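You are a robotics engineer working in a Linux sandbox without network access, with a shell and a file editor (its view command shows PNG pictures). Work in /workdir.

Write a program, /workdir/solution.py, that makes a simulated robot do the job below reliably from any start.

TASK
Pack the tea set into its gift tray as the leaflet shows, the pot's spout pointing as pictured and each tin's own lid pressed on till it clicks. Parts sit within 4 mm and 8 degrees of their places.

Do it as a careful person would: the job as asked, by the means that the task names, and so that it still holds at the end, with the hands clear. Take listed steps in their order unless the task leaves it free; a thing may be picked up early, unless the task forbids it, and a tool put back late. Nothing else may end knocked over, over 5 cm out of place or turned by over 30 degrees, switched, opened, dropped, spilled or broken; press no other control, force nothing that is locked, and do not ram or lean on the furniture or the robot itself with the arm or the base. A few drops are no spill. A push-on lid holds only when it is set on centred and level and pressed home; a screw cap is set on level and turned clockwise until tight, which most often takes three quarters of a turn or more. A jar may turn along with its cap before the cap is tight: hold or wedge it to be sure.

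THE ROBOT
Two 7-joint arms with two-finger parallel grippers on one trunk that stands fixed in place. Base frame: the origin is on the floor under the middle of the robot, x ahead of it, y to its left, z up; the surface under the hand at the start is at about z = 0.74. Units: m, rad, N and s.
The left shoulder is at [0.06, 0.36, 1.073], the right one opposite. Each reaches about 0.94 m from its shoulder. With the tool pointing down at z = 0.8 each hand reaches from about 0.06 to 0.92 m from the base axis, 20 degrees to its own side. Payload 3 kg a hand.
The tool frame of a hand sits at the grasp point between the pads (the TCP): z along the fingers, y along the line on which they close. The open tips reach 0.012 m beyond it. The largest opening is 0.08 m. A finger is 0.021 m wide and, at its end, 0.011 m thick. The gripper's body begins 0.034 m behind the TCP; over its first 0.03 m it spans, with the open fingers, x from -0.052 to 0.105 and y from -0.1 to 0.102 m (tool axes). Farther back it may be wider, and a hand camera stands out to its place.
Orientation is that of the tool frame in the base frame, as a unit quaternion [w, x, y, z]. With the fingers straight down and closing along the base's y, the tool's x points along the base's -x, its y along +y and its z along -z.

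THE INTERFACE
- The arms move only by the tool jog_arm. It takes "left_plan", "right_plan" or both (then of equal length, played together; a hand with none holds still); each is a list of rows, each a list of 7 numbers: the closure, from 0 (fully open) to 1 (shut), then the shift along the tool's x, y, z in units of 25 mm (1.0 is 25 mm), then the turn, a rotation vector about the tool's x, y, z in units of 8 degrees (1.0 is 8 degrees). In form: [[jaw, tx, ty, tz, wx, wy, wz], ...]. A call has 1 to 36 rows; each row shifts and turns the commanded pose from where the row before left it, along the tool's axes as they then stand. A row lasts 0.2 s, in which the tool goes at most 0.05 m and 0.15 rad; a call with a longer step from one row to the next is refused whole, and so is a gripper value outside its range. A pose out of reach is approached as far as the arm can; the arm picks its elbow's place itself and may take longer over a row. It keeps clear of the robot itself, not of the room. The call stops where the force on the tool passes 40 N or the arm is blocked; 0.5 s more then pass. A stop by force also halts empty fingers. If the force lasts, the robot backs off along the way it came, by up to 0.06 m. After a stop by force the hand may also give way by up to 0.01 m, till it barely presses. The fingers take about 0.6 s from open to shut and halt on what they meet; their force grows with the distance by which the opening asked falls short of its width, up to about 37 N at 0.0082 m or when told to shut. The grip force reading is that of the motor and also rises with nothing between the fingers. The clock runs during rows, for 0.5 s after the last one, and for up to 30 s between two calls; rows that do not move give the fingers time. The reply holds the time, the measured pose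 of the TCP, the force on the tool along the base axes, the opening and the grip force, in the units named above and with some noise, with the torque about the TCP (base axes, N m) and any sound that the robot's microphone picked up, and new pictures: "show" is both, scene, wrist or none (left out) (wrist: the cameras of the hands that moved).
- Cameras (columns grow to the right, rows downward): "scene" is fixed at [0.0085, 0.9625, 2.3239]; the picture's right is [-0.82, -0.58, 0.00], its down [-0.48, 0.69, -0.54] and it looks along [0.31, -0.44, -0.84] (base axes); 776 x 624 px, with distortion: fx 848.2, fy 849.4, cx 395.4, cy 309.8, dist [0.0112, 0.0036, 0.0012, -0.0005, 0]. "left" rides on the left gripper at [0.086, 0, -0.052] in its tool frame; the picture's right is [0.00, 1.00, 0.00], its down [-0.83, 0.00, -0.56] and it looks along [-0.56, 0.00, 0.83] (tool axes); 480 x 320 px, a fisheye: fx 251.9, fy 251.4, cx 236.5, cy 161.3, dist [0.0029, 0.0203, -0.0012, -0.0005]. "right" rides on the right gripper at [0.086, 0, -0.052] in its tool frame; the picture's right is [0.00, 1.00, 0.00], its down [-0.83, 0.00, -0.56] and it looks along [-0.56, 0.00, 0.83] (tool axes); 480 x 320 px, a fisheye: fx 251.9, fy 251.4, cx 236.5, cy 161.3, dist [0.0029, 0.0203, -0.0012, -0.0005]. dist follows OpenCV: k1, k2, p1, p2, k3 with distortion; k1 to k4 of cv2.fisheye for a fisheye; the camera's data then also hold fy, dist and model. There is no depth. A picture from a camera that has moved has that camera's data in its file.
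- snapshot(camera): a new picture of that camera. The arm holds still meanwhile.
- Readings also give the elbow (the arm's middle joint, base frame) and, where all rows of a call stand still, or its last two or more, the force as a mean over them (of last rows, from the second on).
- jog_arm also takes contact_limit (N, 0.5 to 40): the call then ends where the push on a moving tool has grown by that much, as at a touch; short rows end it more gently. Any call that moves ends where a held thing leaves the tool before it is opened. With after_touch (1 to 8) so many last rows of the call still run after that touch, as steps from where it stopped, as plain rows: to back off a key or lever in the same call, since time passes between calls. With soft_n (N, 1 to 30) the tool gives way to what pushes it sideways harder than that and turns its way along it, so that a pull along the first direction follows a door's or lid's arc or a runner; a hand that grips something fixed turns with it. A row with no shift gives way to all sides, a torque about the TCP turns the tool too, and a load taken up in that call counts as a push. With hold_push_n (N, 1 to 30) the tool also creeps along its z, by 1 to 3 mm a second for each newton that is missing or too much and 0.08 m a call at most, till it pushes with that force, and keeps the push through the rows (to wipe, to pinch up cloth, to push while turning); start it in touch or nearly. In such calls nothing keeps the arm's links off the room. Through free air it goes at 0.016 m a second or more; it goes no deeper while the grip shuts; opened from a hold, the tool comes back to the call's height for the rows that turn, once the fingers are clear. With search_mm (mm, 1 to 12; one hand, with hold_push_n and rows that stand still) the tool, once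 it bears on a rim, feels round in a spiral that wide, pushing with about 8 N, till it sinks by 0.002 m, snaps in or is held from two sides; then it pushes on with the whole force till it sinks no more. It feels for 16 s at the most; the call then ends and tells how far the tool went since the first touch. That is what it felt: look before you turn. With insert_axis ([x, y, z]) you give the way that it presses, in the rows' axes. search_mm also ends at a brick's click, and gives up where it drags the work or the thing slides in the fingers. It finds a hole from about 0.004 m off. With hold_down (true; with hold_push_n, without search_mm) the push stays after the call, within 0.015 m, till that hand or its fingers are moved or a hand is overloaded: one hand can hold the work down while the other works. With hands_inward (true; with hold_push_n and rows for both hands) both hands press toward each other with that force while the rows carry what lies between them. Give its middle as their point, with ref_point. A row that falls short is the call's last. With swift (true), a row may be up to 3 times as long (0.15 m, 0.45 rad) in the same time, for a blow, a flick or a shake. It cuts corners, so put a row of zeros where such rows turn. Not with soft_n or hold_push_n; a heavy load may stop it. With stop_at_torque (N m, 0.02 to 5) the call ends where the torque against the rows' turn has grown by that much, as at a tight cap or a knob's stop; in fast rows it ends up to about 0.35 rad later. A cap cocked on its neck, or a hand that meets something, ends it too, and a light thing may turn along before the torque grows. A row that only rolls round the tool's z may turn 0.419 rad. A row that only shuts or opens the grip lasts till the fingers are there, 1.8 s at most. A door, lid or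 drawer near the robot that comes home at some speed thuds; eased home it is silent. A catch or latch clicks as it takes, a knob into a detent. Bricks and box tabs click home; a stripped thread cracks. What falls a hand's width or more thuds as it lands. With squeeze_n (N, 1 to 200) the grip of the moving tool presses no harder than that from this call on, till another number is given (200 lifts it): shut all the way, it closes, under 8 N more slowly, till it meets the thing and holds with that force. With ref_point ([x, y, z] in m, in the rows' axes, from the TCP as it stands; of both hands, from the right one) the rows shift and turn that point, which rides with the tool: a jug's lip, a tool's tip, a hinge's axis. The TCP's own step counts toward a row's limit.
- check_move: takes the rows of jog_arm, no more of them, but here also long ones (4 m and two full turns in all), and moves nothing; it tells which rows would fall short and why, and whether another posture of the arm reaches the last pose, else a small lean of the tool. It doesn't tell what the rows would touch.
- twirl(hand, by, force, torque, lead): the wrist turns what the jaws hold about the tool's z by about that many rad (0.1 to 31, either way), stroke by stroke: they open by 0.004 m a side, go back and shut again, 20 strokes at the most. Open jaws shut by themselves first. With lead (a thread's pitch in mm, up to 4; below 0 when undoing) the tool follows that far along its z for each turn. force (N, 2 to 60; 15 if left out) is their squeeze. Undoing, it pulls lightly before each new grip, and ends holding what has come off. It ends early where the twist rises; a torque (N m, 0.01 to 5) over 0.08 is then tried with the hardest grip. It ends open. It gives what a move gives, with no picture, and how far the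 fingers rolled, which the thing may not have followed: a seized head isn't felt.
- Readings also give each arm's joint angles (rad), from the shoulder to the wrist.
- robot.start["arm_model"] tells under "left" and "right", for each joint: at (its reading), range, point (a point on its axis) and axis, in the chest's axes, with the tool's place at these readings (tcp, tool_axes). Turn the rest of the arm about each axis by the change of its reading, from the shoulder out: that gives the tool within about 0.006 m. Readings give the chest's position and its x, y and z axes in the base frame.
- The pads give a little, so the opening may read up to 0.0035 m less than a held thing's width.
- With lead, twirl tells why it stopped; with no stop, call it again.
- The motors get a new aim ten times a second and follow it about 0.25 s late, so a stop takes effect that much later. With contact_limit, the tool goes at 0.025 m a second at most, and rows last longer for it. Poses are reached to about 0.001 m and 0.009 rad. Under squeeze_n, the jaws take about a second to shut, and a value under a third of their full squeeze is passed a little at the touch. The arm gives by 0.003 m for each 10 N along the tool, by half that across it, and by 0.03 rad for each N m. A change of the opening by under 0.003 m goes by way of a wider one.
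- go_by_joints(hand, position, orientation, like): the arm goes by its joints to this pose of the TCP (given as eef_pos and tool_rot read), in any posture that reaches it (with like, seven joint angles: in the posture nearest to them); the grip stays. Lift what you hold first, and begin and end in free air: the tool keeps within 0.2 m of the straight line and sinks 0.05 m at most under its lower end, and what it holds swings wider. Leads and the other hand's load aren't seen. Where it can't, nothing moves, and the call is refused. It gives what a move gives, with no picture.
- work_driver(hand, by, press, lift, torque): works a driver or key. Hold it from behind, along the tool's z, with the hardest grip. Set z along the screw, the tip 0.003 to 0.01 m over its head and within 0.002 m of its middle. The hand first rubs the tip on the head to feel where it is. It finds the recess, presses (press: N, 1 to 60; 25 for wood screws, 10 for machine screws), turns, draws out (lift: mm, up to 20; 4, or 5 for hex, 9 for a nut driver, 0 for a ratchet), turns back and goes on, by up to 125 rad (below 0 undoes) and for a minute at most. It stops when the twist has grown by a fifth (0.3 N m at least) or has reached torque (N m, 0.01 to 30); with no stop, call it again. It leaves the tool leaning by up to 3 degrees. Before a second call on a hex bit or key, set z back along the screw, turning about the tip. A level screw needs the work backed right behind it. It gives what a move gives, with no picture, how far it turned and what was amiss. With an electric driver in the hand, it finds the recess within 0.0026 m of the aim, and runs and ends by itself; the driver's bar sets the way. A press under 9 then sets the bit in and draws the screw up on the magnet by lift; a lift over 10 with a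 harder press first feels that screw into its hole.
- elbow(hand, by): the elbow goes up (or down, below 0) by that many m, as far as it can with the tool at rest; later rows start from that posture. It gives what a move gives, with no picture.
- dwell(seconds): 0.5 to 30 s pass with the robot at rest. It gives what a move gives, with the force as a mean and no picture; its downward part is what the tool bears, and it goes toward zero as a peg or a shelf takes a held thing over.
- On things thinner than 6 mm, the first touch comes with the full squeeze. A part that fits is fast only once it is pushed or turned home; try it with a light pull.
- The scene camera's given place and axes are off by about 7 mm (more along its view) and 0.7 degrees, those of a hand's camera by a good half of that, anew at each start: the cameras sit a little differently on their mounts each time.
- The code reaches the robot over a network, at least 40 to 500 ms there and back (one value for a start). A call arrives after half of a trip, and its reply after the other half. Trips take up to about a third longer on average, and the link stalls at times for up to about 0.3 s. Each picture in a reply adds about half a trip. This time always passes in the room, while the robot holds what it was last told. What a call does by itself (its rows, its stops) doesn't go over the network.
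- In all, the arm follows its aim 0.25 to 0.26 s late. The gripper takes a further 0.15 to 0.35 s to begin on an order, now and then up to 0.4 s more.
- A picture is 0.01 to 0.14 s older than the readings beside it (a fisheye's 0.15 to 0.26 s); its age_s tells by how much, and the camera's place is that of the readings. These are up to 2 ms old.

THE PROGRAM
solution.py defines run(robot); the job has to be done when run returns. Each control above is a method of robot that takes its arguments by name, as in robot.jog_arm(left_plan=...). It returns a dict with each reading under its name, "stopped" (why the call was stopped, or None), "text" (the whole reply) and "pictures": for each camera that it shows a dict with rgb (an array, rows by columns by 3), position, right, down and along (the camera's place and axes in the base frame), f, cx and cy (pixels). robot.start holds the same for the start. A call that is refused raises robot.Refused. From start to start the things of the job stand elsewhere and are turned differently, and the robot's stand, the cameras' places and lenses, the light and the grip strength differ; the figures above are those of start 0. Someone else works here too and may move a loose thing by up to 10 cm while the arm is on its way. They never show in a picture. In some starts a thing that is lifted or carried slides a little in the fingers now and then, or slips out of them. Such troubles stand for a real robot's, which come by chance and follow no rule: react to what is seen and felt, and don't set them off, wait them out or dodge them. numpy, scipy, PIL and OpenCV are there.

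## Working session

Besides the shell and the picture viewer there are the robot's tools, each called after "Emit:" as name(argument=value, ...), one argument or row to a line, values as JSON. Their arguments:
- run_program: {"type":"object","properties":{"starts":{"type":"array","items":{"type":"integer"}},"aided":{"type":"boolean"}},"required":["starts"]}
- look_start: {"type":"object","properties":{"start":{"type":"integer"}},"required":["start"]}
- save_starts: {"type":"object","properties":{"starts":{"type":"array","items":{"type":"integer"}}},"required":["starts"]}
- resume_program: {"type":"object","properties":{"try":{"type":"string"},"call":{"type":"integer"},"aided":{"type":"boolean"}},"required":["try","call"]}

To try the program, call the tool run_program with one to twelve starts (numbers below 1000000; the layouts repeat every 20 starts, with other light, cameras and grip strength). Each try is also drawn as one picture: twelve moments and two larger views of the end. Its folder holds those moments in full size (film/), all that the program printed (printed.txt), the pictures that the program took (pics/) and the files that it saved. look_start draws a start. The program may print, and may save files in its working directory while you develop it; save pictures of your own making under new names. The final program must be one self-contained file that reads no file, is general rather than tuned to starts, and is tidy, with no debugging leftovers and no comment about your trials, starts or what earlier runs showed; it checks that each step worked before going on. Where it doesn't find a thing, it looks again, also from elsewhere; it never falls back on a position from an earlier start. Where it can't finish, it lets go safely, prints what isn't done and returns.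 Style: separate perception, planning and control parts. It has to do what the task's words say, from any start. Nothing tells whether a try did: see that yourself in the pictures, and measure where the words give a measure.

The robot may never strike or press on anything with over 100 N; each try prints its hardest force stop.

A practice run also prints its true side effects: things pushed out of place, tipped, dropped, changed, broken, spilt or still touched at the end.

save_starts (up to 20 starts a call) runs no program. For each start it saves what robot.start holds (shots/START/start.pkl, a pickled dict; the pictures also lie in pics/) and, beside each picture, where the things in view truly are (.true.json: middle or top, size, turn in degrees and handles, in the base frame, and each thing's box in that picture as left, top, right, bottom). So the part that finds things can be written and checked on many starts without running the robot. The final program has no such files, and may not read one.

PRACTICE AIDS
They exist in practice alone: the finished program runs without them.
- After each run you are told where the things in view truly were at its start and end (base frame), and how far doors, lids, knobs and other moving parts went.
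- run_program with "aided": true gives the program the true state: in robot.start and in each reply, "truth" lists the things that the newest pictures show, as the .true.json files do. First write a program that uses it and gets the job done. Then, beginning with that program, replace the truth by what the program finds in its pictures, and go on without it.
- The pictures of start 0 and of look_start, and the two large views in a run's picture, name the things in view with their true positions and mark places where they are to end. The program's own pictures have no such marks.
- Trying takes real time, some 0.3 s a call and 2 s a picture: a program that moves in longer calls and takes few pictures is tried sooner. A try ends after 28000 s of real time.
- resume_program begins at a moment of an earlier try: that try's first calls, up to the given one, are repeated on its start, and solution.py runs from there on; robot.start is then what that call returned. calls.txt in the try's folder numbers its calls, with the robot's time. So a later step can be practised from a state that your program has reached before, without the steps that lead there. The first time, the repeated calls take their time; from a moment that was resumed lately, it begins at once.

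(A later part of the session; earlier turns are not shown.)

```bash
cd /workdir; cat src/00_head.py src/20_shapes.py src/25_set.py
```

```text
"""Packs the tea set into its gift tray in the order and the arrangement of the leaflet.

Perception  fits solid models of the tray and the parts to the pictures of the hand cameras.
Planning    picks a hand and a grasp that clear the surroundings at both ends of a move.
Control     carries the moves out and checks each of them by sight and by touch.

Lengths are in metres unless a name or a comment says mm. Poses are 4x4 matrices in the base frame.
"""
import itertools
from dataclasses import dataclass, field

import cv2
import numpy as np
from scipy import ndimage
from scipy.spatial.transform import Rotation

MM = 1e-3
UP = np.array([0.0, 0.0, 1.0])
HANDS = ("left", "right")


# ======================================================================================
# Geometry
# ======================================================================================

def unit(v):
    return v / (np.linalg.norm(v, axis=-1, keepdims=True) + 1e-12)


def turn(axis, degrees):
    """Rotation matrix about 'x', 'y', 'z' or a unit vector."""
    if isinstance(axis, str):
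        axis = np.eye(3)["xyz".index(axis)]
    return Rotation.from_rotvec(np.radians(degrees) * np.asarray(axis)).as_matrix()


def pose_of(rotation=np.eye(3), position=(0, 0, 0)):
    pose = np.eye(4)
    pose[:3, :3], pose[:3, 3] = rotation, position
    return pose


def inverse(pose):
    return pose_of(pose[:3, :3].T, -pose[:3, :3].T @ pose[:3, 3])


def apply(pose, points):
    return points @ pose[:3, :3].T + pose[:3, 3]


def shifted(pose, by):
    return pose_of(pose[:3, :3], pose[:3, 3] + by)


def nudged(pose, step, pivot):
    """The pose shifted by step[:3] and turned by the rotation vector step[3:] about the pivot."""
    rotation = Rotation.from_rotvec(step[3:]).as_matrix()
    return pose_of(rotation @ pose[:3, :3], pivot + step[:3] + rotation @ (pose[:3, 3] - pivot))


def angle_between(a, b):
    return np.degrees(np.arccos(np.clip(unit(a) @ unit(b), -1, 1)))


def tilt_of(pose):
    return angle_between(pose[:3, 2], UP)


def heading_of(vector):
    return np.degrees(np.arctan2(vector[1], vector[0]))


def wrapped(degrees, period=360.0):
    return (degrees + period / 2) % period - period / 2


def swing(a, b):
    """The smallest rotation that takes direction a to direction b."""
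    axis = np.cross(a, b)
    if np.linalg.norm(axis) < 1e-9:
        axis = np.cross(a, [0.6, 0.8, 0.0])
    return turn(unit(axis), angle_between(a, b))


# ======================================================================================
# Perception: solid models
# ======================================================================================

@dataclass
class Patch:
    """A grid of surface points (mm) with their outward normals and one colour name per row."""
    points: np.ndarray
    normals: np.ndarray
    colours: list


def resampled(outline, spacing=2.0, sharp=40.0):
    """Points along a 2D outline, its normals to the right, and the number of each point's segment.

    Normals blend across gentle bends; a sharp corner is listed once for each of its sides.
    """
    outline = np.asarray(outline, float)
    steps = np.diff(outline, axis=0)
    flat = unit(steps) @ [[0, -1], [1, 0]]
    points, normals, segments = [], [], []
    for i, step in enumerate(steps):
        ends = [unit(flat[i] + flat[j]) if 0 <= j < len(flat) and angle_between(flat[i], flat[j]) < sharp
                else flat[i] for j in (i - 1, i + 1)]
        for t in np.linspace(0, 1, 1 + int(np.ceil(np.linalg.norm(step) / spacing))):
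            point, normal = outline[i] + t * step, unit((1 - t) * ends[0] + t * ends[1])
            if t > 0 or not normals or not np.allclose(normal, normals[-1]):
                points.append(point)
                normals.append(normal)
                segments.append(i)
    return np.array(points), np.array(normals), segments


def lathe(*sections, sides=48):
    """A body of revolution from (colour, [(radius, height), ...]) sections that join end to end."""
    outline = [point for _, points in sections for point in points]
    colours = [colour for colour, points in sections for _ in points][1:]
    points, normals, segments = resampled(outline)
    angles = np.linspace(0, 2 * np.pi, sides + 1)

    def spun(rz):
        return np.stack(np.broadcast_arrays(rz[:, :1] * np.cos(angles), rz[:, :1] * np.sin(angles), rz[:, 1:]), -1)
    return Patch(spun(points), spun(normals), [colours[i] for i in segments])


def tube(colour, path, heading=0.0):
    """A round limb along (reach, height, radius) points in the upright plane of that heading."""
    path = np.asarray(path, float)
    run = np.r_[0, np.cumsum(np.linalg.norm(np.diff(path[:, :2], axis=0), axis=1))]
    stops = np.linspace(0, run[-1], 2 + int(run[-1] / 1.5))
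    reach, height, radius = (np.interp(stops, run, column) for column in path.T)
    spine = np.stack([reach, 0 * reach, height], -1)
    along = unit(np.gradient(spine, axis=0))
    angles = np.linspace(0, 2 * np.pi, 13)[:, None]
    normals = np.cos(angles) * [0, 1, 0] + np.sin(angles) * np.cross(along, [0, 1, 0])[:, None]
    points = spine[:, None] + radius[:, None, None] * normals
    points = np.concatenate([points, points[-1:], spine[-1] + 0 * points[-1:]])
    normals = np.concatenate([normals, along[-1] + 0 * normals[:2]])
    return Patch(points @ turn("z", heading).T, normals @ turn("z", heading).T, [colour] * len(points))


def channel(colour, outline, length):
    """A bar along x with that (y, z) cross-section."""
    section, across, _ = resampled(outline, spacing=3.0)
    xs = length / 2 * np.r_[-1, np.linspace(-1, 1, 28), 1]
    points = np.stack(np.broadcast_arrays(xs, section[:, :1], section[:, 1:]), -1)
    normals = np.stack(np.broadcast_arrays(0 * xs, across[:, :1], across[:, 1:]), -1)
    normals[:, 0], normals[:, -1] = (-1, 0, 0), (1, 0, 0)
    return Patch(points, normals, [colour] * len(points))


def with_lip(patch, start, reach, width):
    """The vessel with a pouring lip drawn out towards -x above the height 'start'."""
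    x, y, z = np.moveaxis(patch.points, -1, 0)
    share = np.clip((z - start) / (z.max() - start), 0, 1) ** 2 * np.exp(-(np.degrees(np.arctan2(y, -x)) / width) ** 2)
    points = patch.points + share[..., None] * reach * unit(patch.points * [1, 1, 0])
    around = unit(np.gradient(points, axis=1))
    normals = unit(patch.normals - around * (patch.normals * around).sum(-1, keepdims=True))
    return Patch(points, normals, patch.colours)


class Shape:
    """A part's surface, in a frame with the origin under its foot and z along its axis."""

    def __init__(self, patches, seams=()):
        self.points = np.concatenate([p.points.reshape(-1, 3) for p in patches]) * MM
        self.normals = np.concatenate([p.normals.reshape(-1, 3) for p in patches])
        self.colours = np.concatenate([np.repeat(p.colours, p.points.shape[1]) for p in patches])
        self.height = self.points[:, 2].max()
        self.centre = UP * self.height / 2
        self.reach = np.linalg.norm(self.points - self.centre, axis=1).max()
        self.links = self._links(patches)
        self._fill(patches)
        cells = np.round(self.points / (3 * MM) + self.normals * 0.3).astype(int)
        self.sparse = np.sort(np.unique(cells, axis=0, return_index=True)[1])
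        self.cloud = self.points[self.sparse]
        angles = np.radians(np.arange(0, 360, 7.5))
        outward = np.stack([np.cos(angles), np.sin(angles), 0 * angles], -1)
        self.seams = [((outward * radius + UP * height) * MM, outward) for radius, height in seams]

    @staticmethod
    def _links(patches):
        """Index pairs of neighbouring grid points."""
        links, first = [], 0
        for patch in patches:
            rows, columns = patch.points.shape[:2]
            index = first + np.arange(rows * columns).reshape(rows, columns)
            links += [np.c_[index[:-1].ravel(), index[1:].ravel()], np.c_[index[:, :-1].ravel(), index[:, 1:].ravel()]]
            first += index.size
        return np.concatenate(links).T

    def _fill(self, patches):
        """Marks the 1 mm cells that the surface runs through."""
        self.corner = np.floor(self.points.min(0) / MM) - 2
        self.cells = np.zeros((np.ceil(self.points.max(0) / MM) - self.corner + 3).astype(int), bool)
        for patch in patches:
            fine = cv2.resize(patch.points, None, fx=7, fy=5, interpolation=cv2.INTER_LINEAR)
            self.cells[tuple(np.round(fine.reshape(-1, 3) - self.corner).astype(int).T)] = True

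    def blocks(self, points, eye):
        """Whether the surface lies between each point and the eye (all in the shape's frame)."""
        rays = unit(eye - points)
        nearest = ((self.centre - points) * rays).sum(1)
        first = np.maximum(nearest - self.reach, 0)
        steps = np.arange(0, 2 * self.reach / MM, 1.2, dtype=np.float32)
        start = ((points + rays * first[:, None]) / MM - self.corner + 0.5).astype(np.float32)
        index = 0
        for axis, size in enumerate(self.cells.shape):
            along = start[:, axis, None] + rays[:, axis, None].astype(np.float32) * steps
            index = index * size + np.clip(along.astype(np.int32), 0, size - 1)
        return self.cells.ravel()[index].any(1)

    def outline(self, eye):
        """The visible contour: its points, their outward directions across the line of sight, and colours."""
        facing = (self.normals * (eye - self.points)).sum(1)
        front = facing > 0
        a, b = self.links[:, front[self.links[0]] != front[self.links[1]]]
        t = (facing[a] / (facing[a] - facing[b]))[:, None]
        points = self.points[a] * (1 - t) + self.points[b] * t
        normals = unit(self.normals[a] * (1 - t) + self.normals[b] * t)
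        colours, lifts = self.colours[np.where(front[a], a, b)], normals
        for seam, outward in self.seams:
            sight = unit(eye - seam)
            seen = (sight * outward).sum(1) > 0.2
            points = np.r_[points, seam[seen]]
            normals = np.r_[normals, unit(np.cross(sight, np.cross(UP, outward)))[seen]]
            lifts = np.r_[lifts, outward[seen]]
            colours = np.r_[colours, np.repeat(self.colours[0], seen.sum())]
        seen = ~self.blocks(points + 1.3 * MM * lifts, eye)
        return points[seen], normals[seen], colours[seen]

    def face(self, eye):
        """A sample of the visible surface points and their colours."""
        index = self.sparse[(self.normals[self.sparse] * unit(eye - self.cloud)).sum(1) > 0.35]
        index = index[::1 + len(index) // 200]
        index = index[~self.blocks(self.points[index] + 1.3 * MM * self.normals[index], eye)]
        return self.points[index], self.colours[index]


def tin_shape(colour):
    return Shape([lathe((colour, [(0, 0), (18.4, 0), (18.4, 35), (16.8, 35)]),
                        ("steel", [(16.8, 42.6), (15.8, 44), (0, 44)]))], seams=[(16.8, 35)])


def tin_lid_shape(colour):
    return Shape([lathe((colour, [(0, 11.5), (17.2, 11.5), (17.2, 0), (18.6, 0), (18.6, 12.2), (17.8, 13), (0, 13)]))])


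def cup_shape(colour):
    return Shape([lathe((colour, [(0, 0), (12.2, 0), (12.3, 3), (16, 7), (19, 13), (21, 22), (22.2, 31.6), (21.6, 32.6),
                                  (20.5, 32.6), (19.9, 31.6), (18.5, 22), (16.5, 13), (11, 6), (0, 4.5)]))])


def pot_shape():
    body = lathe(("clay", [(0, 0), (16.4, 0), (20.9, 5), (25, 12), (27.3, 20), (27, 29), (23.5, 37), (16.9, 42.4),
                           (15.4, 42.4)]), ("hollow", [(15.4, 40), (25, 24), (14, 3), (0, 3)]))
    spout = tube("clay", [(27, 20.2, 4.9), (36.8, 26.4, 4.5), (40.6, 34, 3.7), (46.4, 40.4, 2.9)], 180)
    handle = tube("clay", [(25, 34.5, 2.5), (35, 34.4, 2.5), (42.6, 32, 2.5), (44.6, 26.5, 2.5), (41.5, 21.9, 2.5),
                           (35, 19.1, 2.5), (27, 17.5, 2.5)])
    return Shape([body, spout, handle])


def pot_lid_shape():
    return Shape([lathe(("clay", [(0, 0), (13.5, 0), (13.5, 7), (18.9, 7), (18.9, 8.6), (13, 12), (5.5, 14.6),
                                  (5.5, 22.8), (3, 24.5), (0, 25)]))])


def jug_shape():
    body = lathe(("cream", [(0, 0), (16.3, 0), (19.1, 5), (21.9, 13), (22.8, 22), (21.7, 33), (20.1, 44), (21.1, 50.7),
                            (20.5, 51.7), (18.7, 51.7), (18.1, 50.7), (17.8, 44), (20, 22), (13, 4), (0, 3)]), sides=72)
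    return Shape([with_lip(body, start=42, reach=3.7, width=17)])


def tortoise_shape():
    body = lathe(("brown", [(0, 0), (18.2, 0), (18.2, 13.2), (9, 13.2), (9, 17.3), (13.5, 17.3), (12.9, 21), (10.9, 26),
                            (6.3, 30), (0, 31.7)]))
    head = tube("brown", [(11, 18.7, 4), (17.7, 24.4, 2.9)], -90)
    legs = [tube("brown", [(10, 17.1, 2.4), (17.2, 13.7, 2.4)], heading) for heading in (43, 137, -43, -137)]
    return Shape([body, head, *legs])


def scoop_shape():
    half = [(4.3, 0), (9.8, 3.5), (11.8, 8), (12.9, 13.4), (10.1, 13.4), (9.3, 8), (7.5, 4.5), (3, 2.5)]
    return Shape([channel("bamboo", [(0, 0), *half, *[(-y, z) for y, z in reversed(half)], (0, 0)], 108)])
```

```bash
cd /workdir; cat src/30_view.py src/33_tray.py
```

```text
# ======================================================================================
# Perception: cameras
# ======================================================================================

PALM_BOXES = MM * np.array([  # lowest and highest corner in the tool frame
    [(-35, -102, -46), (35, 102, -34)],
    [(-53, -102, -120), (53, 102, -46)],
    [(-53, -53, -260), (53, 53, -120)],
    [(68, -20, -85), (96, 20, -44)],
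    [(96, -20, -95), (115, 20, -56)]])
FINGER_BOXES = MM * np.array([  # the same, with y counted from the face of the pad
    [(-10.5, 0, -7), (10.5, 11.5, 12)],
    [(-10.5, 3, -20), (10.5, 20, -7)],
    [(-10.5, 5, -34), (10.5, 27, -20)]])


def finger_boxes(width):
    boxes = FINGER_BOXES + [0, width / 2, 0]
    return np.concatenate([boxes, np.sort(boxes * [1, -1, 1], axis=1)])


def corners_of(boxes):
    picks = np.array(list(itertools.product((0, 1), repeat=3)))
    return boxes[:, picks, np.arange(3)]


def given_pose(picture):
    axes = np.array([picture["right"], picture["down"], picture["along"]], float).T
    return pose_of(Rotation.from_matrix(axes).as_matrix(), picture["position"])


def sample(image, pixels):
    """Bilinear samples of an image at an array of (column, row) places."""
    pixels = np.asarray(pixels, np.float32)
    flat = pixels.reshape(-1, 2)
    rows = np.resize(flat, (len(flat) // 1000 + 1, 1000, 2) if len(flat) > 1000 else (1, max(len(flat), 1), 2))
    values = cv2.remap(image, rows, None, cv2.INTER_LINEAR, borderMode=cv2.BORDER_REPLICATE)
    return values.reshape(-1, *image.shape[2:])[:len(flat)].reshape(*pixels.shape[:-1], *image.shape[2:])


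@dataclass
class Camera:
    """A hand camera: its nominal mount, the mount's measured error and the colour it gives the grey board."""
    mount: np.ndarray
    error: np.ndarray = field(default_factory=lambda: np.eye(4))
    grey: np.ndarray = field(default_factory=lambda: np.full(3, 115.0))


class View:
    """One picture of a hand camera."""

    def __init__(self, picture, camera, width):
        self.camera = camera
        self.rgb = np.asarray(picture["rgb"])[..., :3]
        self.given = given_pose(picture)
        self.tool = self.given @ inverse(camera.mount)
        self.focal = np.array([picture["f"], picture["fy"]], float)
        self.middle = np.array([picture["cx"], picture["cy"]], float)
        self.distortion = np.r_[np.asarray(picture["dist"], float)[3::-1], 1]
        self.smooth = cv2.GaussianBlur(self.rgb.astype(np.float32), (0, 0), 0.7)
        self.width = width
        self.shares = {}
        self.update_mask()

    @property
    def pose(self):
        return self.given @ self.camera.error

    @property
    def eye(self):
        return self.pose[:3, 3]

    def project(self, points):
        local = apply(inverse(self.pose), points)
        radius = np.hypot(local[..., 0], local[..., 1]) + 1e-12
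        angle = np.arctan2(radius, local[..., 2])
        scale = angle * np.polyval(self.distortion, angle ** 2) / radius
        return local[..., :2] * scale[..., None] * self.focal + self.middle

    def update_mask(self):
        """Marks the pixels that the robot's own hand leaves clear."""
        clear = np.zeros(self.rgb.shape[:2], np.uint8)
        clear[2:-2, 2:-2] = 1
        margin = np.array([[-1.5, -0.5, -1.5], [1.5, 0.5, 1.5]]) * MM
        for corners in corners_of(finger_boxes(self.width) + margin):
            hull = cv2.convexHull(self.project(apply(self.tool, corners)).astype(np.int32))
            cv2.fillConvexPoly(clear, hull, 0)
        brim = self.project(apply(self.tool, np.linspace([0.02, -0.11, -0.031], [0.02, 0.11, -0.031], 30)))
        below = [[brim[-1, 0], 2 * clear.shape[0]], [brim[0, 0], 2 * clear.shape[0]]]
        cv2.fillPoly(clear, [np.r_[brim, below].astype(np.int32)], 0)
        self.clear = clear

    def sees(self, pixels):
        return sample(self.clear, pixels) > 0

    def across(self, points, directions):
        """The points' pixels, the image directions of their 3D directions, and pixels per metre along those."""
        pixels = self.project(points)
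        step = self.project(points + directions * MM) - pixels
        return pixels, unit(step), np.linalg.norm(step, axis=1) / MM


class Plan:
    """A level grid of square cells, onto which pictures are laid as if seen from straight above."""

    def __init__(self, centre, half_size, cell):
        self.cell = cell
        self.corner = np.asarray(centre[:2]) - half_size
        xs, ys = (self.corner[i] + np.arange(0, 2 * half_size[i], cell) for i in (0, 1))
        self.xy = np.stack(np.meshgrid(xs, ys, indexing="ij"), -1)
        self.shape = self.xy.shape[:2]

    def index(self, points):
        cells = np.round((points[..., :2] - self.corner) / self.cell).astype(int)
        return np.clip(cells[..., 0], 0, self.shape[0] - 1), np.clip(cells[..., 1], 0, self.shape[1] - 1)

    def lay(self, view, height):
        """Each cell's pixel in the view, and a weight that favours steep, close and unhidden sight."""
        points = np.dstack([self.xy, np.full(self.shape, height)])
        pixels = view.project(points).astype(np.float32)
        distance = np.linalg.norm(view.eye - points, axis=-1)
        return pixels, view.sees(pixels) * ((view.eye[2] - height) / distance) ** 4

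    def mosaic(self, views, images, height):
        """The weighted mean of one image per view, and the summed weight."""
        total, weights = 0, 0
        for view, image in zip(views, images):
            pixels, weight = self.lay(view, height)
            total = total + sample(image, pixels).reshape(*self.shape, -1) * weight[..., None]
            weights = weights + weight
        return total / (weights[..., None] + 1e-6), weights


def edge_offsets(strength, steps, spread):
    """For each row of edge strengths along a search line: the best edge's place, and its strength."""
    best = (strength * np.exp(-0.5 * (steps / spread) ** 2)).argmax(1)
    peak = strength[np.arange(len(best)), best]
    weight = np.clip(strength - 0.7 * peak[:, None], 0, None) * (abs(steps - steps[best, None]) < 1.4)
    return (weight @ steps) / (weight.sum(1) + 1e-9), peak


def profiles(image, pixels, normals, reach):
    """The change of an image over 2 px, every half pixel along each normal, and the places of those."""
    steps = np.arange(-np.ceil(reach) - 1, np.ceil(reach) + 1.1, 0.5)
    values = sample(image, pixels[:, None] + steps[:, None] * normals[:, None])
    return values[:, 4:] - values[:, :-4], steps[2:-2]


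def robust_step(jacobian, offsets, weights, scale, stiffness, pull=0.0):
    """Weighted least squares that discounts outliers; 'stiffness' ties the step to 'pull'."""
    step = np.zeros(jacobian.shape[1])
    for _ in range(5):
        weight = weights / (1 + ((offsets - jacobian @ step) / scale) ** 2)
        normal = jacobian.T @ (jacobian * weight[:, None]) + np.diag(stiffness)
        step = np.linalg.solve(normal, jacobian.T @ (weight * offsets) + stiffness * pull)
    return step


# ======================================================================================
# Perception: the tray, which also serves to calibrate the cameras
# ======================================================================================

# The tray's frame lies in the middle of its top, x to the right and y to the back of the leaflet's top view.
TRAY_HALF = np.array([188.0, 109.5]) * MM
TRAY_TOP = 0.770
TRAY_THICKNESS = 18 * MM
BOARD_THICKNESS = 12 * MM
POCKETS = {  # x, y, radius in mm
    "pot": (-113.5, 55.4, 27.1), "jug": (-21.6, 63.3, 23.2), "tortoise": (-11.8, -5.9, 20.2),
    **{f"tin {i + 1}": (41.55 + 51.32 * i, 63.25, 20.0) for i in range(3)},
    **{f"cup {i + 1}": (57.27 * (i - 2.5), -69.0, 20.2) for i in range(6)}}
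SLOT = (97.8, -4.3, 55.7, 14.7)  # x, y, half length, half width in mm
POCKET_DEPTH, SLOT_DEPTH = 10 * MM, 5.5 * MM


def pocket_rims():
    """Points on the rims of the round pockets, and the outward direction at each."""
    angles = np.radians(np.arange(0, 360, 11.25))
    outward = np.stack([np.cos(angles), np.sin(angles), 0 * angles], -1)
    points = [(np.array([x, y, 0]) + radius * outward) * MM for x, y, radius in POCKETS.values()]
    return np.concatenate(points), np.tile(outward, (len(POCKETS), 1))


def rim_edges(view, tray, reach, parts=()):
    """Where the view shows the pockets' rims: points, directions, pixels per metre and offsets in pixels."""
    points, outward = pocket_rims()
    points, outward = apply(tray, points), outward @ tray[:3, :3].T
    sight = unit(view.eye - points)
    directions = unit(np.cross(np.cross(UP, outward), sight))
    pixels, normals, scale = view.across(points, directions)
    seen = view.sees(pixels) & (sight[:, 2] > 0.35) & ~hidden(points, view.eye, parts, margin=2 * MM)
    points, directions, pixels, normals, scale = (a[seen] for a in (points, directions, pixels, normals, scale))
    change, steps = profiles(view.smooth[..., 0], pixels, normals, reach)
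    offsets, strength = edge_offsets(change, steps, reach)
    weights = 1.0 * (strength > 0.05 * view.camera.grey[0])
    return points, directions, scale, offsets, weights


def hidden(points, eye, parts, margin=0.0):
    """Whether any of the parts stands between each point and the eye."""
    result = np.zeros(len(points), bool)
    rays = unit(eye - points)
    for part in parts:
        towards = part.middle - points
        along = (towards * rays).sum(1)
        near = np.linalg.norm(towards - rays * np.maximum(along, 0)[:, None], axis=1) < part.shape.reach + margin
        if near.any():
            back = inverse(part.pose)
            local = apply(back, points[near])
            result[near] |= part.shape.blocks(local + margin * unit(part.shape.centre - local), apply(back, eye))
    return result


def fit_tray(views, tray, reaches, parts=(), calibrate=False):
    """Fits the level tray to its pockets' rims, and on request its height and the cameras' mounts as well.

    Returns the tray's pose and the share of the visible rim that agrees with it.
    """
    cameras = list({id(view.camera): view.camera for view in views}.values()) if calibrate else []
    for reach in reaches:
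        rows, offsets, weights = [], [], []
        for view in views:
            points, directions, scale, offset, weight = rim_edges(view, tray, reach, parts)
            columns = [directions, np.cross(points - tray[:3, 3], directions)[:, 2:]]
            for camera in cameras:
                axes = -view.pose[:3, :3] * (camera is view.camera)
                columns += [directions @ axes, np.cross(points - view.eye, directions) @ axes]
            rows.append(np.hstack(columns) * scale[:, None])
            offsets.append(offset)
            weights.append(weight)
        rows, offsets, weights = map(np.concatenate, (rows, offsets, weights))
        stiffness = np.r_[1e3, 1e3, 1e5 if calibrate else 1e14, 10, np.tile([3e5] * 3 + [3e4] * 3, len(cameras))]
        step = robust_step(rows, offsets, weights, max(0.3, reach / 5), stiffness)
        tray = nudged(tray, np.r_[step[:3], 0, 0, step[3]], tray[:3, 3])
        for camera, change in zip(cameras, step[4:].reshape(-1, 6)):
            camera.error = camera.error @ nudged(np.eye(4), change, np.zeros(3))
    agreeing = (weights * (abs(offsets - rows @ step) < 0.7)).sum()
    return tray, agreeing / max(len(offsets), 40)


def spot_tray(views, height):
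    """The tray's rough pose from the patch of wine-red felt and its dark pockets, or None."""
    images = []
    for view in views:
        red, green, blue = np.moveaxis(np.log(view.smooth + 5), -1, 0)
        wine = red + blue - 2 * green
        felt = (wine > np.percentile(wine, 25) + 0.4) & (red > green + 0.25)
        images.append(np.dstack([felt, red - cv2.blur(red, (61, 61))]).astype(np.float32))
    plan = Plan((0.55, 0.1), np.array([0.6, 0.9]), 4 * MM)
    mosaic, weight = plan.mosaic(views, images, height)
    felt = ((mosaic[..., 0] - 0.5) * (weight > 0.02)).astype(np.float32)
    shade = (mosaic[..., 1] * mosaic[..., 0]).astype(np.float32)
    grid = np.moveaxis(np.mgrid[-62:63, -62:63], 0, -1) * plan.cell
    best, pose = 0.2, None
    for heading in range(0, 360, 3):
        local = grid @ turn("z", heading)[:2, :2]
        inside = (abs(local) < TRAY_HALF).all(-1)
        border = (abs(local) < TRAY_HALF + 0.02).all(-1) & ~inside
        pockets = np.any([np.hypot(*(local / MM - (x, y)).T).T < radius for x, y, radius in POCKETS.values()], 0)
        outline = inside / inside.sum() - 0.5 * border / border.sum()
        pattern = inside / inside.sum() - pockets / pockets.sum()
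        score = cv2.filter2D(felt, -1, outline) + cv2.filter2D(shade, -1, pattern)
        if score.max() > best:
            best = score.max()
            pose = pose_of(turn("z", heading), (*plan.xy.reshape(-1, 2)[score.argmax()], height))
    return pose


def board_grey(views, tray):
    """The colour that one camera's views give the grey board around the tray."""
    plan = Plan(tray[:3, 3], np.array([0.35, 0.35]), 8 * MM)
    local = abs(apply(inverse(tray), np.dstack([plan.xy, np.zeros(plan.shape)]))[..., :2])
    ring = (local < TRAY_HALF + (0.15, 0.03)).all(-1) & ~(local < TRAY_HALF + 0.02).all(-1)
    colours = []
    for view in views:
        pixels, weight = plan.lay(view, tray[2, 3] - TRAY_THICKNESS)
        colours.append(sample(view.smooth, pixels[ring & (weight > 0.15)]))
    return np.median(np.concatenate(colours), axis=0)
```

```bash
cd /workdir; cat src/50_kin.py src/70_arm.py collect_tail.py; cat geo.py
```

```text
# ======================================================================================
# Planning: reach
# ======================================================================================

DOWN = np.diag([-1.0, 1.0, -1.0])  # fingers down, closing along y, the camera on the robot's side


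def attitude(heading, pitch=0.0):
    """The tool's axes at that heading; a positive pitch raises the camera's side of the hand."""
    return turn("z", heading) @ turn("y", pitch) @ DOWN


def lean_and_heading(rotation):
    """Splits the tool's axes into a lean from straight down (a rotation vector) and a heading."""
    lean = swing(-UP, rotation[:, 2])
    return Rotation.from_matrix(lean).as_rotvec(), heading_of(-(lean.T @ rotation)[:, 0])


class Kinematics:
    """The arm's joints, for judging reach and the room that its wrist needs."""

    def __init__(self, start, hand):
        model = start["arm_model"][hand]
        chest = pose_of(np.array(start["chest axes"], float).T, start["chest position"])
        self.side = 1 if hand == "left" else -1
        self.zero = np.array(model["at"])
        self.limits = np.array(model["range"]).T
        self.points = apply(chest, np.array(model["point"]))
        self.axes = unit(np.array(model["axis"]) @ chest[:3, :3].T)
        self.tool = chest @ pose_of(Rotation.from_matrix(np.array(model["tool_axes"]).T).as_matrix(), model["tcp"])
        self.shoulder = self.points[0]

    def roll(self, pose):
        """The hand's heading, unwound to lie within the travel of the last joint."""
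        middle = heading_of(pose[:3, 3] - self.shoulder) - 45 * self.side
        return middle + wrapped(lean_and_heading(pose[:3, :3])[1] - middle)

    def glide(self, start, goal):
        """Poses from start to goal along a straight line, with the hand rolling the way its joint allows."""
        (lean0, _), (lean1, _) = lean_and_heading(start[:3, :3]), lean_and_heading(goal[:3, :3])
        roll0, roll1 = self.roll(start), self.roll(goal)
        count = 1 + int(max(abs(roll1 - roll0), np.degrees(np.linalg.norm(lean1 - lean0))) / 36)
        return [pose_of(Rotation.from_rotvec(lean0 + t * (lean1 - lean0)).as_matrix()
                        @ attitude(roll0 + t * (roll1 - roll0)), start[:3, 3] + t * (goal[:3, 3] - start[:3, 3]))
                for t in np.arange(1, count + 1) / count]

    def forward(self, joints):
        """For rows of joint angles: the tool's poses, and each joint's axis and a point on it."""
        rotation, shift = np.tile(np.eye(3), (len(joints), 1, 1)), np.zeros((len(joints), 3))
        axes, points = [], []
        for axis, point, angle in zip(self.axes, self.points, (joints - self.zero).T):
            axes.append(rotation @ axis)
            points.append(rotation @ point + shift)
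            rotation = rotation @ Rotation.from_rotvec(angle[:, None] * axis).as_matrix()
            shift = points[-1] - rotation @ point
        tools = np.tile(np.eye(4), (len(joints), 1, 1))
        tools[:, :3, :3], tools[:, :3, 3] = rotation @ self.tool[:3, :3], rotation @ self.tool[:3, 3] + shift
        return tools, np.stack(axes, 1), np.stack(points, 1)

    def solve(self, poses):
        """For each pose, with the elbow up: the angle (rad) that the tightest joint has left, and the wrist's place.

        The angle is negative where the pose is out of reach.
        """
        poses = np.asarray(poses)
        bearing = np.radians([heading_of(pose[:3, 3] - self.shoulder) for pose in poses])
        joints = np.tile([0, 0.4, 0, 1.9, 0, 0.85, 0], (len(poses), 1))
        joints[:, 0] = -self.side * bearing
        joints[:, 6] = self.side * (np.radians([self.roll(pose) for pose in poses]) - bearing)
        for _ in range(30):
            tools, axes, points = self.forward(joints)
            spin = Rotation.from_matrix(poses[:, :3, :3] @ tools[:, :3, :3].transpose(0, 2, 1)).as_rotvec()
            miss = np.c_[poses[:, :3, 3] - tools[:, :3, 3], 0.3 * spin]
            columns = np.dstack([np.cross(axes, tools[:, None, :3, 3] - points), 0.3 * axes])
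            columns *= np.array([1, 1, 0.4, 1, 1, 1, 1])[:, None]
            gram = columns.transpose(0, 2, 1) @ columns + 2e-4 * np.eye(6)
            step = (columns @ np.linalg.solve(gram, miss[..., None]))[..., 0] * [1, 1, 0.4, 1, 1, 1, 1]
            joints = joints + step / np.maximum(1, abs(step).max(1, keepdims=True) / 0.35)
            joints[:, 3] = np.maximum(joints[:, 3], self.STRETCHED)
        room = np.minimum(joints - self.limits[0], self.limits[1] - joints)
        room[:, 3] = np.minimum(room[:, 3], joints[:, 3] - self.STRETCHED)
        room[:, 5] = np.minimum(room[:, 5], joints[:, 5])
        return np.where(np.linalg.norm(miss, axis=1) < 2 * MM, room.min(1), -1.0), points[:, 5]

    STRETCHED = 0.47


# ======================================================================================
# Control: one arm
# ======================================================================================

class Setback(Exception):
    """A step that did not go as planned; the job goes on from a fresh look."""


class Slipped(Setback):
    pass


class Bumped(Setback):
    pass


class OutOfReach(Setback):
    pass


class Arm:
    """Moves one hand along poses and keeps its latest readings."""

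    SHIFT_UNIT, TURN_UNIT, MOST_ROWS, OPENING = 0.025, np.radians(8), 36, 0.08
    FAST, CAREFUL, CREEP = 0.04, 0.008, 0.0012  # metres per row

    def __init__(self, robot, hand):
        self.robot, self.hand = robot, hand
        self.reply = robot.start
        self.jaw = 0.0
        self.body = Kinematics(robot.start, hand)
        self.camera = Camera(inverse(self.pose) @ given_pose(robot.start["pictures"][hand]))

    def reading(self, name):
        return self.reply[f"{self.hand}_{name}"]

    @property
    def pose(self):
        w, x, y, z = self.reading("tool_rot")
        return pose_of(Rotation.from_quat([x, y, z, w]).as_matrix(), self.reading("eef_pos"))

    @property
    def width(self):
        return self.reading("grip_width")

    def _rows(self, path, stride, swivel=0.13):
        rows, here = [], self.pose
        for goal in path:
            rotation, shift = here[:3, :3], goal[:3, 3] - here[:3, 3]
            spin = Rotation.from_matrix(rotation.T @ goal[:3, :3]).as_rotvec()
            count = int(np.ceil(max(np.linalg.norm(shift) / stride, np.linalg.norm(spin) / swivel, 1e-6)))
            for _ in range(count):
                rows.append([self.jaw, *rotation.T @ shift / count / self.SHIFT_UNIT, *spin / count / self.TURN_UNIT])
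                rotation = rotation @ Rotation.from_rotvec(spin / count).as_matrix()
            here = goal
        return [[float(value) for value in row] for row in rows]

    def _still(self, count):
        return [[float(self.jaw), 0.0, 0.0, 0.0, 0.0, 0.0, 0.0]] * count

    def _play(self, rows, **options):
        """Runs the rows. Returns whether they ended at a touch, and raises a Setback on any other stop."""
        for first in range(0, len(rows), self.MOST_ROWS):
            self.reply = self.robot.jog_arm(**{f"{self.hand}_plan": rows[first:first + self.MOST_ROWS]}, **options)
            reason = self.reply["stopped"]
            if reason is None:
                continue
            if "as much as was asked" in reason:
                return True
            raise (Slipped if "left the tool" in reason else Bumped)(reason.split(";")[0])
        return False

    def can_follow(self, path):
        rows = self._rows(path, stride=1.0, swivel=1.0)
        try:
            text = self.robot.check_move(**{f"{self.hand}_plan": rows})["text"]
        except self.robot.Refused:
            return False
        return "fall short" not in text

    def follow(self, path, stride=FAST, settle=0):
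        self._play(self._rows(path, stride) + self._still(settle))
        miss = inverse(path[-1]) @ self.pose
        if np.linalg.norm(miss[:3, 3]) > 0.012 or Rotation.from_matrix(miss[:3, :3]).magnitude() > 0.08:
            raise OutOfReach(f"the {self.hand} hand fell short of its aim")

    def look(self):
        return View(self.robot.snapshot(camera=self.hand)["pictures"][self.hand], self.camera, self.width)

import pickle
def camera_pose(arm, eye, heading, pitch):
    R=attitude(heading,pitch); return pose_of(R, np.asarray(eye)-R@arm.camera.mount[:3,3])
def aim(arm,target,dist,heading,pitch):
    R=attitude(heading,pitch); return camera_pose(arm,np.asarray(target)-R@arm.camera.mount[:3,2]*dist,heading,pitch)
def run(robot):
    arms={h:Arm(robot,h) for h in HANDS}; log=[]
    snap=robot.snapshot
    def view(arm,pose,tag):
        try: arm.follow(arm.body.glide(arm.pose,pose),settle=2)
        except OutOfReach as e: print(tag,e,pose[:3,3].round(2),arm.body.solve([pose])[0])
        r=robot.snapshot(camera=arm.hand); p=r['pictures'][arm.hand]
        log.append(dict(tag=tag,hand=arm.hand,pic=p,width=arm.width,truth=r.get('truth'),joints=arm.reading('joint angles'),pose=arm.pose))
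        return View(p,arm.camera,arm.width)
    def park(arm): arm.follow(arm.body.glide(arm.pose,pose_of(attitude(30*arm.body.side),(0.32,0.7*arm.body.side,1.1))))
    L,R=arms['left'],arms['right']
    park(R)
    V=[view(L,camera_pose(L,(0.38,y,1.16),0,15),'first') for y in (0.25,0.0)]
    tray=spot_tray(V,TRAY_TOP); tray,q=fit_tray(V,tray,(10,6,4,3)); c=tray[:3,3]; print(c.round(3),round(heading_of(tray[:3,0]),1),round(q,2))
    for arm in (L,R):
        s=arm.body.side; t=c+[0,0.06 if s>0 else -0.09,0]
        for heading,pitch,d in ((0,-5,.18),(60,10,.22),(-60,25,.24),(-125,5,.2)):
            view(arm,aim(arm,t,d,heading*s,pitch),'cal')
        ys=(0.02,0.22,0.42) if s>0 else (-0.12,-0.30,-0.48)
        for y in ys: view(arm,camera_pose(arm,c+[0.04,y,0.28],0,3),'survey')
        for y in ys[::-1][:2]: view(arm,camera_pose(arm,c+[-0.06,y,0.28],0,25),'survey')
        park(arm)
    pickle.dump(dict(log=log,start={k:v for k,v in robot.start.items()}),open('log.pkl','wb'))
import numpy as np, cv2, json, pickle
from scipy.spatial.transform import Rotation as Rot
def rays(p, uv):
    uv=np.asarray(uv,float).reshape(-1,1,2)
    K=np.array([[p['f'],0,p['cx']],[0,p['fy'],p['cy']],[0,0,1]])
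    d=np.array(p['dist'],float)
    n=(cv2.fisheye.undistortPoints(uv,K,d) if p['model']=='fisheye' else cv2.undistortPoints(uv,K,d)).reshape(-1,2)
    R=np.array([p['right'],p['down'],p['along']])
    v=np.c_[n,np.ones(len(n))]@R
    return v/np.linalg.norm(v,axis=1,keepdims=True)
def onplane(p,uv,z):
    v=rays(p,uv); o=np.array(p['position'])
    return o+v*((z-o[2])/v[:,2])[:,None]
def proj(p,X):
    X=np.asarray(X,float); R=np.array([p['right'],p['down'],p['along']])
    c=(X-np.array(p['position']))@R.T
    d=p['dist']
    if p['model']=='fisheye':
        r=np.hypot(c[...,0],c[...,1])+1e-12; t=np.arctan2(r,c[...,2]); t2=t*t
        s=t*(1+t2*(d[0]+t2*(d[1]+t2*(d[2]+t2*d[3]))))/r
        x,y=c[...,0]*s,c[...,1]*s
    else:
        a,b=c[...,0]/c[...,2],c[...,1]/c[...,2]; r2=a*a+b*b
        k=1+r2*(d[0]+r2*(d[1]+r2*d[4]))
        x=a*k+2*d[2]*a*b+d[3]*(r2+2*a*a); y=b*k+d[2]*(r2+2*b*b)+2*d[3]*a*b
    return np.stack([p['f']*x+p['cx'],p['fy']*y+p['cy']],-1)
def rect(p,o,ex,ey,w,h):
    j,i=np.meshgrid(np.arange(w),np.arange(h))
    X=np.asarray(o)+j[...,None]*np.asarray(ex)+i[...,None]*np.asarray(ey)
    uv=proj(p,X).astype(np.float32)
    return cv2.remap(p['rgb'],uv[...,0],uv[...,1],cv2.INTER_CUBIC)
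def start(i): return pickle.load(open(f'/workdir/shots/{i}/start.pkl','rb'))
def save(n,rgb): cv2.imwrite(f'/workdir/v/{n}.png',rgb[...,::-1])
```

Emit:
run_program(
  starts=[0,1],
  aided=true,
)

```text
start 0: the program ran to its end; ended at 84 s after 43 calls; force stops 0; side effects: none; picture: runs/006_start0/film.png
truly, at the start (base frame, m): green tasting cup middle [0.704, 0.416, 0.769], turned -173.0 degrees; white tasting cup middle [0.407, 0.551, 0.769], turned -54.0 degrees; blue tasting cup middle [0.661, 0.514, 0.769], turned -26.0 degrees; blue tasting cup middle [0.502, 0.552, 0.769], turned 169.0 degrees; white tasting cup middle [0.446, 0.452, 0.769], turned 158.0 degrees; green tasting cup middle [0.529, 0.406, 0.769], turned 156.0 degrees; small clay pot middle [0.396, -0.211, 0.774], turned 50.0 degrees; small clay pot lid middle [0.709, 0.204, 0.764], turned -5.0 degrees; cream sharing jug middle [0.749, 0.534, 0.766], turned -127.0 degrees; small red tin middle [0.753, -0.211, 0.759], turned 91.0 degrees; small green tin middle [0.694, -0.114, 0.774], turned 150.0 degrees; small black tin middle [0.543, -0.283, 0.762], turned -68.0 degrees; bamboo leaf scoop middle [0.688, 0.111, 0.759], turned -91.0 degrees; clay tortoise middle [0.516, 0.484, 0.768], turned 176.0 degrees; red tin lid middle [0.675, -0.036, 0.759], turned -147.0 degrees; green tin lid middle [0.64, -0.194, 0.759], turned 29.0 degrees
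truly, at the end (base frame, m): green tasting cup middle [0.704, 0.416, 0.769], turned -173.0 degrees; white tasting cup middle [0.407, 0.551, 0.769], turned -54.0 degrees; blue tasting cup middle [0.661, 0.514, 0.769], turned -26.0 degrees; blue tasting cup middle [0.502, 0.552, 0.769], turned 169.0 degrees; white tasting cup middle [0.446, 0.452, 0.769], turned 158.0 degrees; green tasting cup middle [0.529, 0.406, 0.769], turned 156.0 degrees; small clay pot middle [0.396, -0.211, 0.774], turned 50.0 degrees; small clay pot lid middle [0.709, 0.204, 0.764], turned -5.0 degrees; cream sharing jug middle [0.749, 0.534, 0.766], turned -127.0 degrees; small red tin middle [0.753, -0.211, 0.759], turned 91.0 degrees; small green tin middle [0.694, -0.114, 0.774], turned 150.0 degrees; small black tin middle [0.543, -0.283, 0.762], turned -68.0 degrees; bamboo leaf scoop middle [0.688, 0.111, 0.759], turned -91.0 degrees; clay tortoise middle [0.516, 0.484, 0.768], turned 176.0 degrees; red tin lid middle [0.675, -0.036, 0.759], turned -147.0 degrees; green tin lid middle [0.64, -0.194, 0.759], turned 29.0 degrees
[0.492 0.154 0.77 ] -90.0 0.83

start 1: the program ran to its end; ended at 98 s after 43 calls; force stops 0; side effects: none; picture: runs/006_start1/film.png
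truly, at the start (base frame, m): green tasting cup middle [0.508, 0.236, 0.769], turned 104.0 degrees; white tasting cup middle [0.414, 0.351, 0.769], turned -170.0 degrees; blue tasting cup middle [0.663, 0.094, 0.769], turned -136.0 degrees; blue tasting cup middle [0.735, 0.411, 0.758], turned -86.0 degrees; white tasting cup middle [0.391, 0.254, 0.769], turned -80.0 degrees; green tasting cup middle [0.578, 0.257, 0.769], turned -88.0 degrees; small clay pot middle [0.421, -0.264, 0.774], turned 160.0 degrees; small clay pot lid middle [0.709, -0.136, 0.764], turned -78.0 degrees; cream sharing jug middle [0.653, 0.254, 0.778], turned 81.0 degrees; small red tin middle [0.568, -0.284, 0.774], turned -105.0 degrees; small green tin middle [0.691, -0.254, 0.774], turned -11.0 degrees; small black tin middle [0.687, -0.429, 0.767], turned -95.0 degrees; bamboo leaf scoop middle [0.696, -0.039, 0.759], turned -117.0 degrees; clay tortoise middle [0.7, 0.328, 0.768], turned -111.0 degrees; red tin lid middle [0.663, -0.359, 0.759], turned 146.0 degrees; green tin lid middle [0.543, -0.42, 0.753], turned 130.0 degrees
truly, at the end (base frame, m): green tasting cup middle [0.508, 0.236, 0.769], turned 104.0 degrees; white tasting cup middle [0.414, 0.351, 0.769], turned -170.0 degrees; blue tasting cup middle [0.663, 0.094, 0.769], turned -136.0 degrees; blue tasting cup middle [0.735, 0.411, 0.758], turned -86.0 degrees; white tasting cup middle [0.391, 0.254, 0.769], turned -80.0 degrees; green tasting cup middle [0.578, 0.257, 0.769], turned -88.0 degrees; small clay pot middle [0.421, -0.264, 0.774], turned 160.0 degrees; small clay pot lid middle [0.709, -0.136, 0.764], turned -78.0 degrees; cream sharing jug middle [0.653, 0.254, 0.778], turned 81.0 degrees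; small red tin middle [0.568, -0.284, 0.774], turned -105.0 degrees; small green tin middle [0.691, -0.254, 0.774], turned -11.0 degrees; small black tin middle [0.687, -0.429, 0.767], turned -95.0 degrees; bamboo leaf scoop middle [0.696, -0.039, 0.759], turned -117.0 degrees; clay tortoise middle [0.7, 0.328, 0.768], turned -111.0 degrees; red tin lid middle [0.663, -0.359, 0.759], turned 146.0 degrees; green tin lid middle [0.543, -0.42, 0.753], turned 130.0 degrees
[0.489 0.005 0.77 ] -90.2 0.82
```

```bash
cd /workdir; ls -la runs/006_start0; cat > montage.py <<'E'
import pickle,sys,numpy as np,cv2
def montage(ims,cols,scale=1):
    h,w=ims[0].shape[:2]; rows=(len(ims)+cols-1)//cols
    M=np.zeros((rows*h,cols*w,3),np.uint8)
    for i,im in enumerate(ims): M[i//cols*h:(i//cols+1)*h,i%cols*w:(i%cols+1)*w]=im
    return cv2.resize(M,None,fx=scale,fy=scale,interpolation=cv2.INTER_AREA if scale<1 else cv2.INTER_CUBIC)
if __name__=='__main__':
    d=pickle.load(open(sys.argv[1]+'/log.pkl','rb'))
    cv2.imwrite('v/m.png',montage([e['pic']['rgb'][...,::-1] for e in d['log']],4))
    print([(e['tag'],e['hand'],len(e['truth'] or [])) for e in d['log']])
E
python montage.py runs/006_start0
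```

```text
total 12848
drwxr-xr-x 4 agent agent     4096 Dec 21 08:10 .
drwxr-xr-x 8 agent agent     4096 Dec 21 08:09 ..
-rw-r--r-- 1 agent agent      780 Jan  1  1970 calls.txt
drwxr-xr-x 2 agent agent     4096 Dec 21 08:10 film
-rw-r--r-- 1 agent agent  1430599 Jan  1  1970 film.png
-rw-r--r-- 1 agent agent 11659276 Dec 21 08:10 log.pkl
drwxr-xr-x 2 agent agent     4096 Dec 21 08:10 pics
-rw-r--r-- 1 agent agent       31 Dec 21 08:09 printed.txt
-rw-r--r-- 1 agent agent    36586 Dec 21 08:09 solution.py
[('first', 'left', 16), ('first', 'left', 16), ('cal', 'left', 16), ('cal', 'left', 16), ('cal', 'left', 16), ('cal', 'left', 16), ('survey', 'left', 16), ('survey', 'left', 16), ('survey', 'left', 16), ('survey', 'left', 16), ('survey', 'left', 16), ('cal', 'right', 16), ('cal', 'right', 16), ('cal', 'right', 16), ('cal', 'right', 16), ('survey', 'right', 16), ('survey', 'right', 16), ('survey', 'right', 16), ('survey', 'right', 16), ('survey', 'right', 16)]
```

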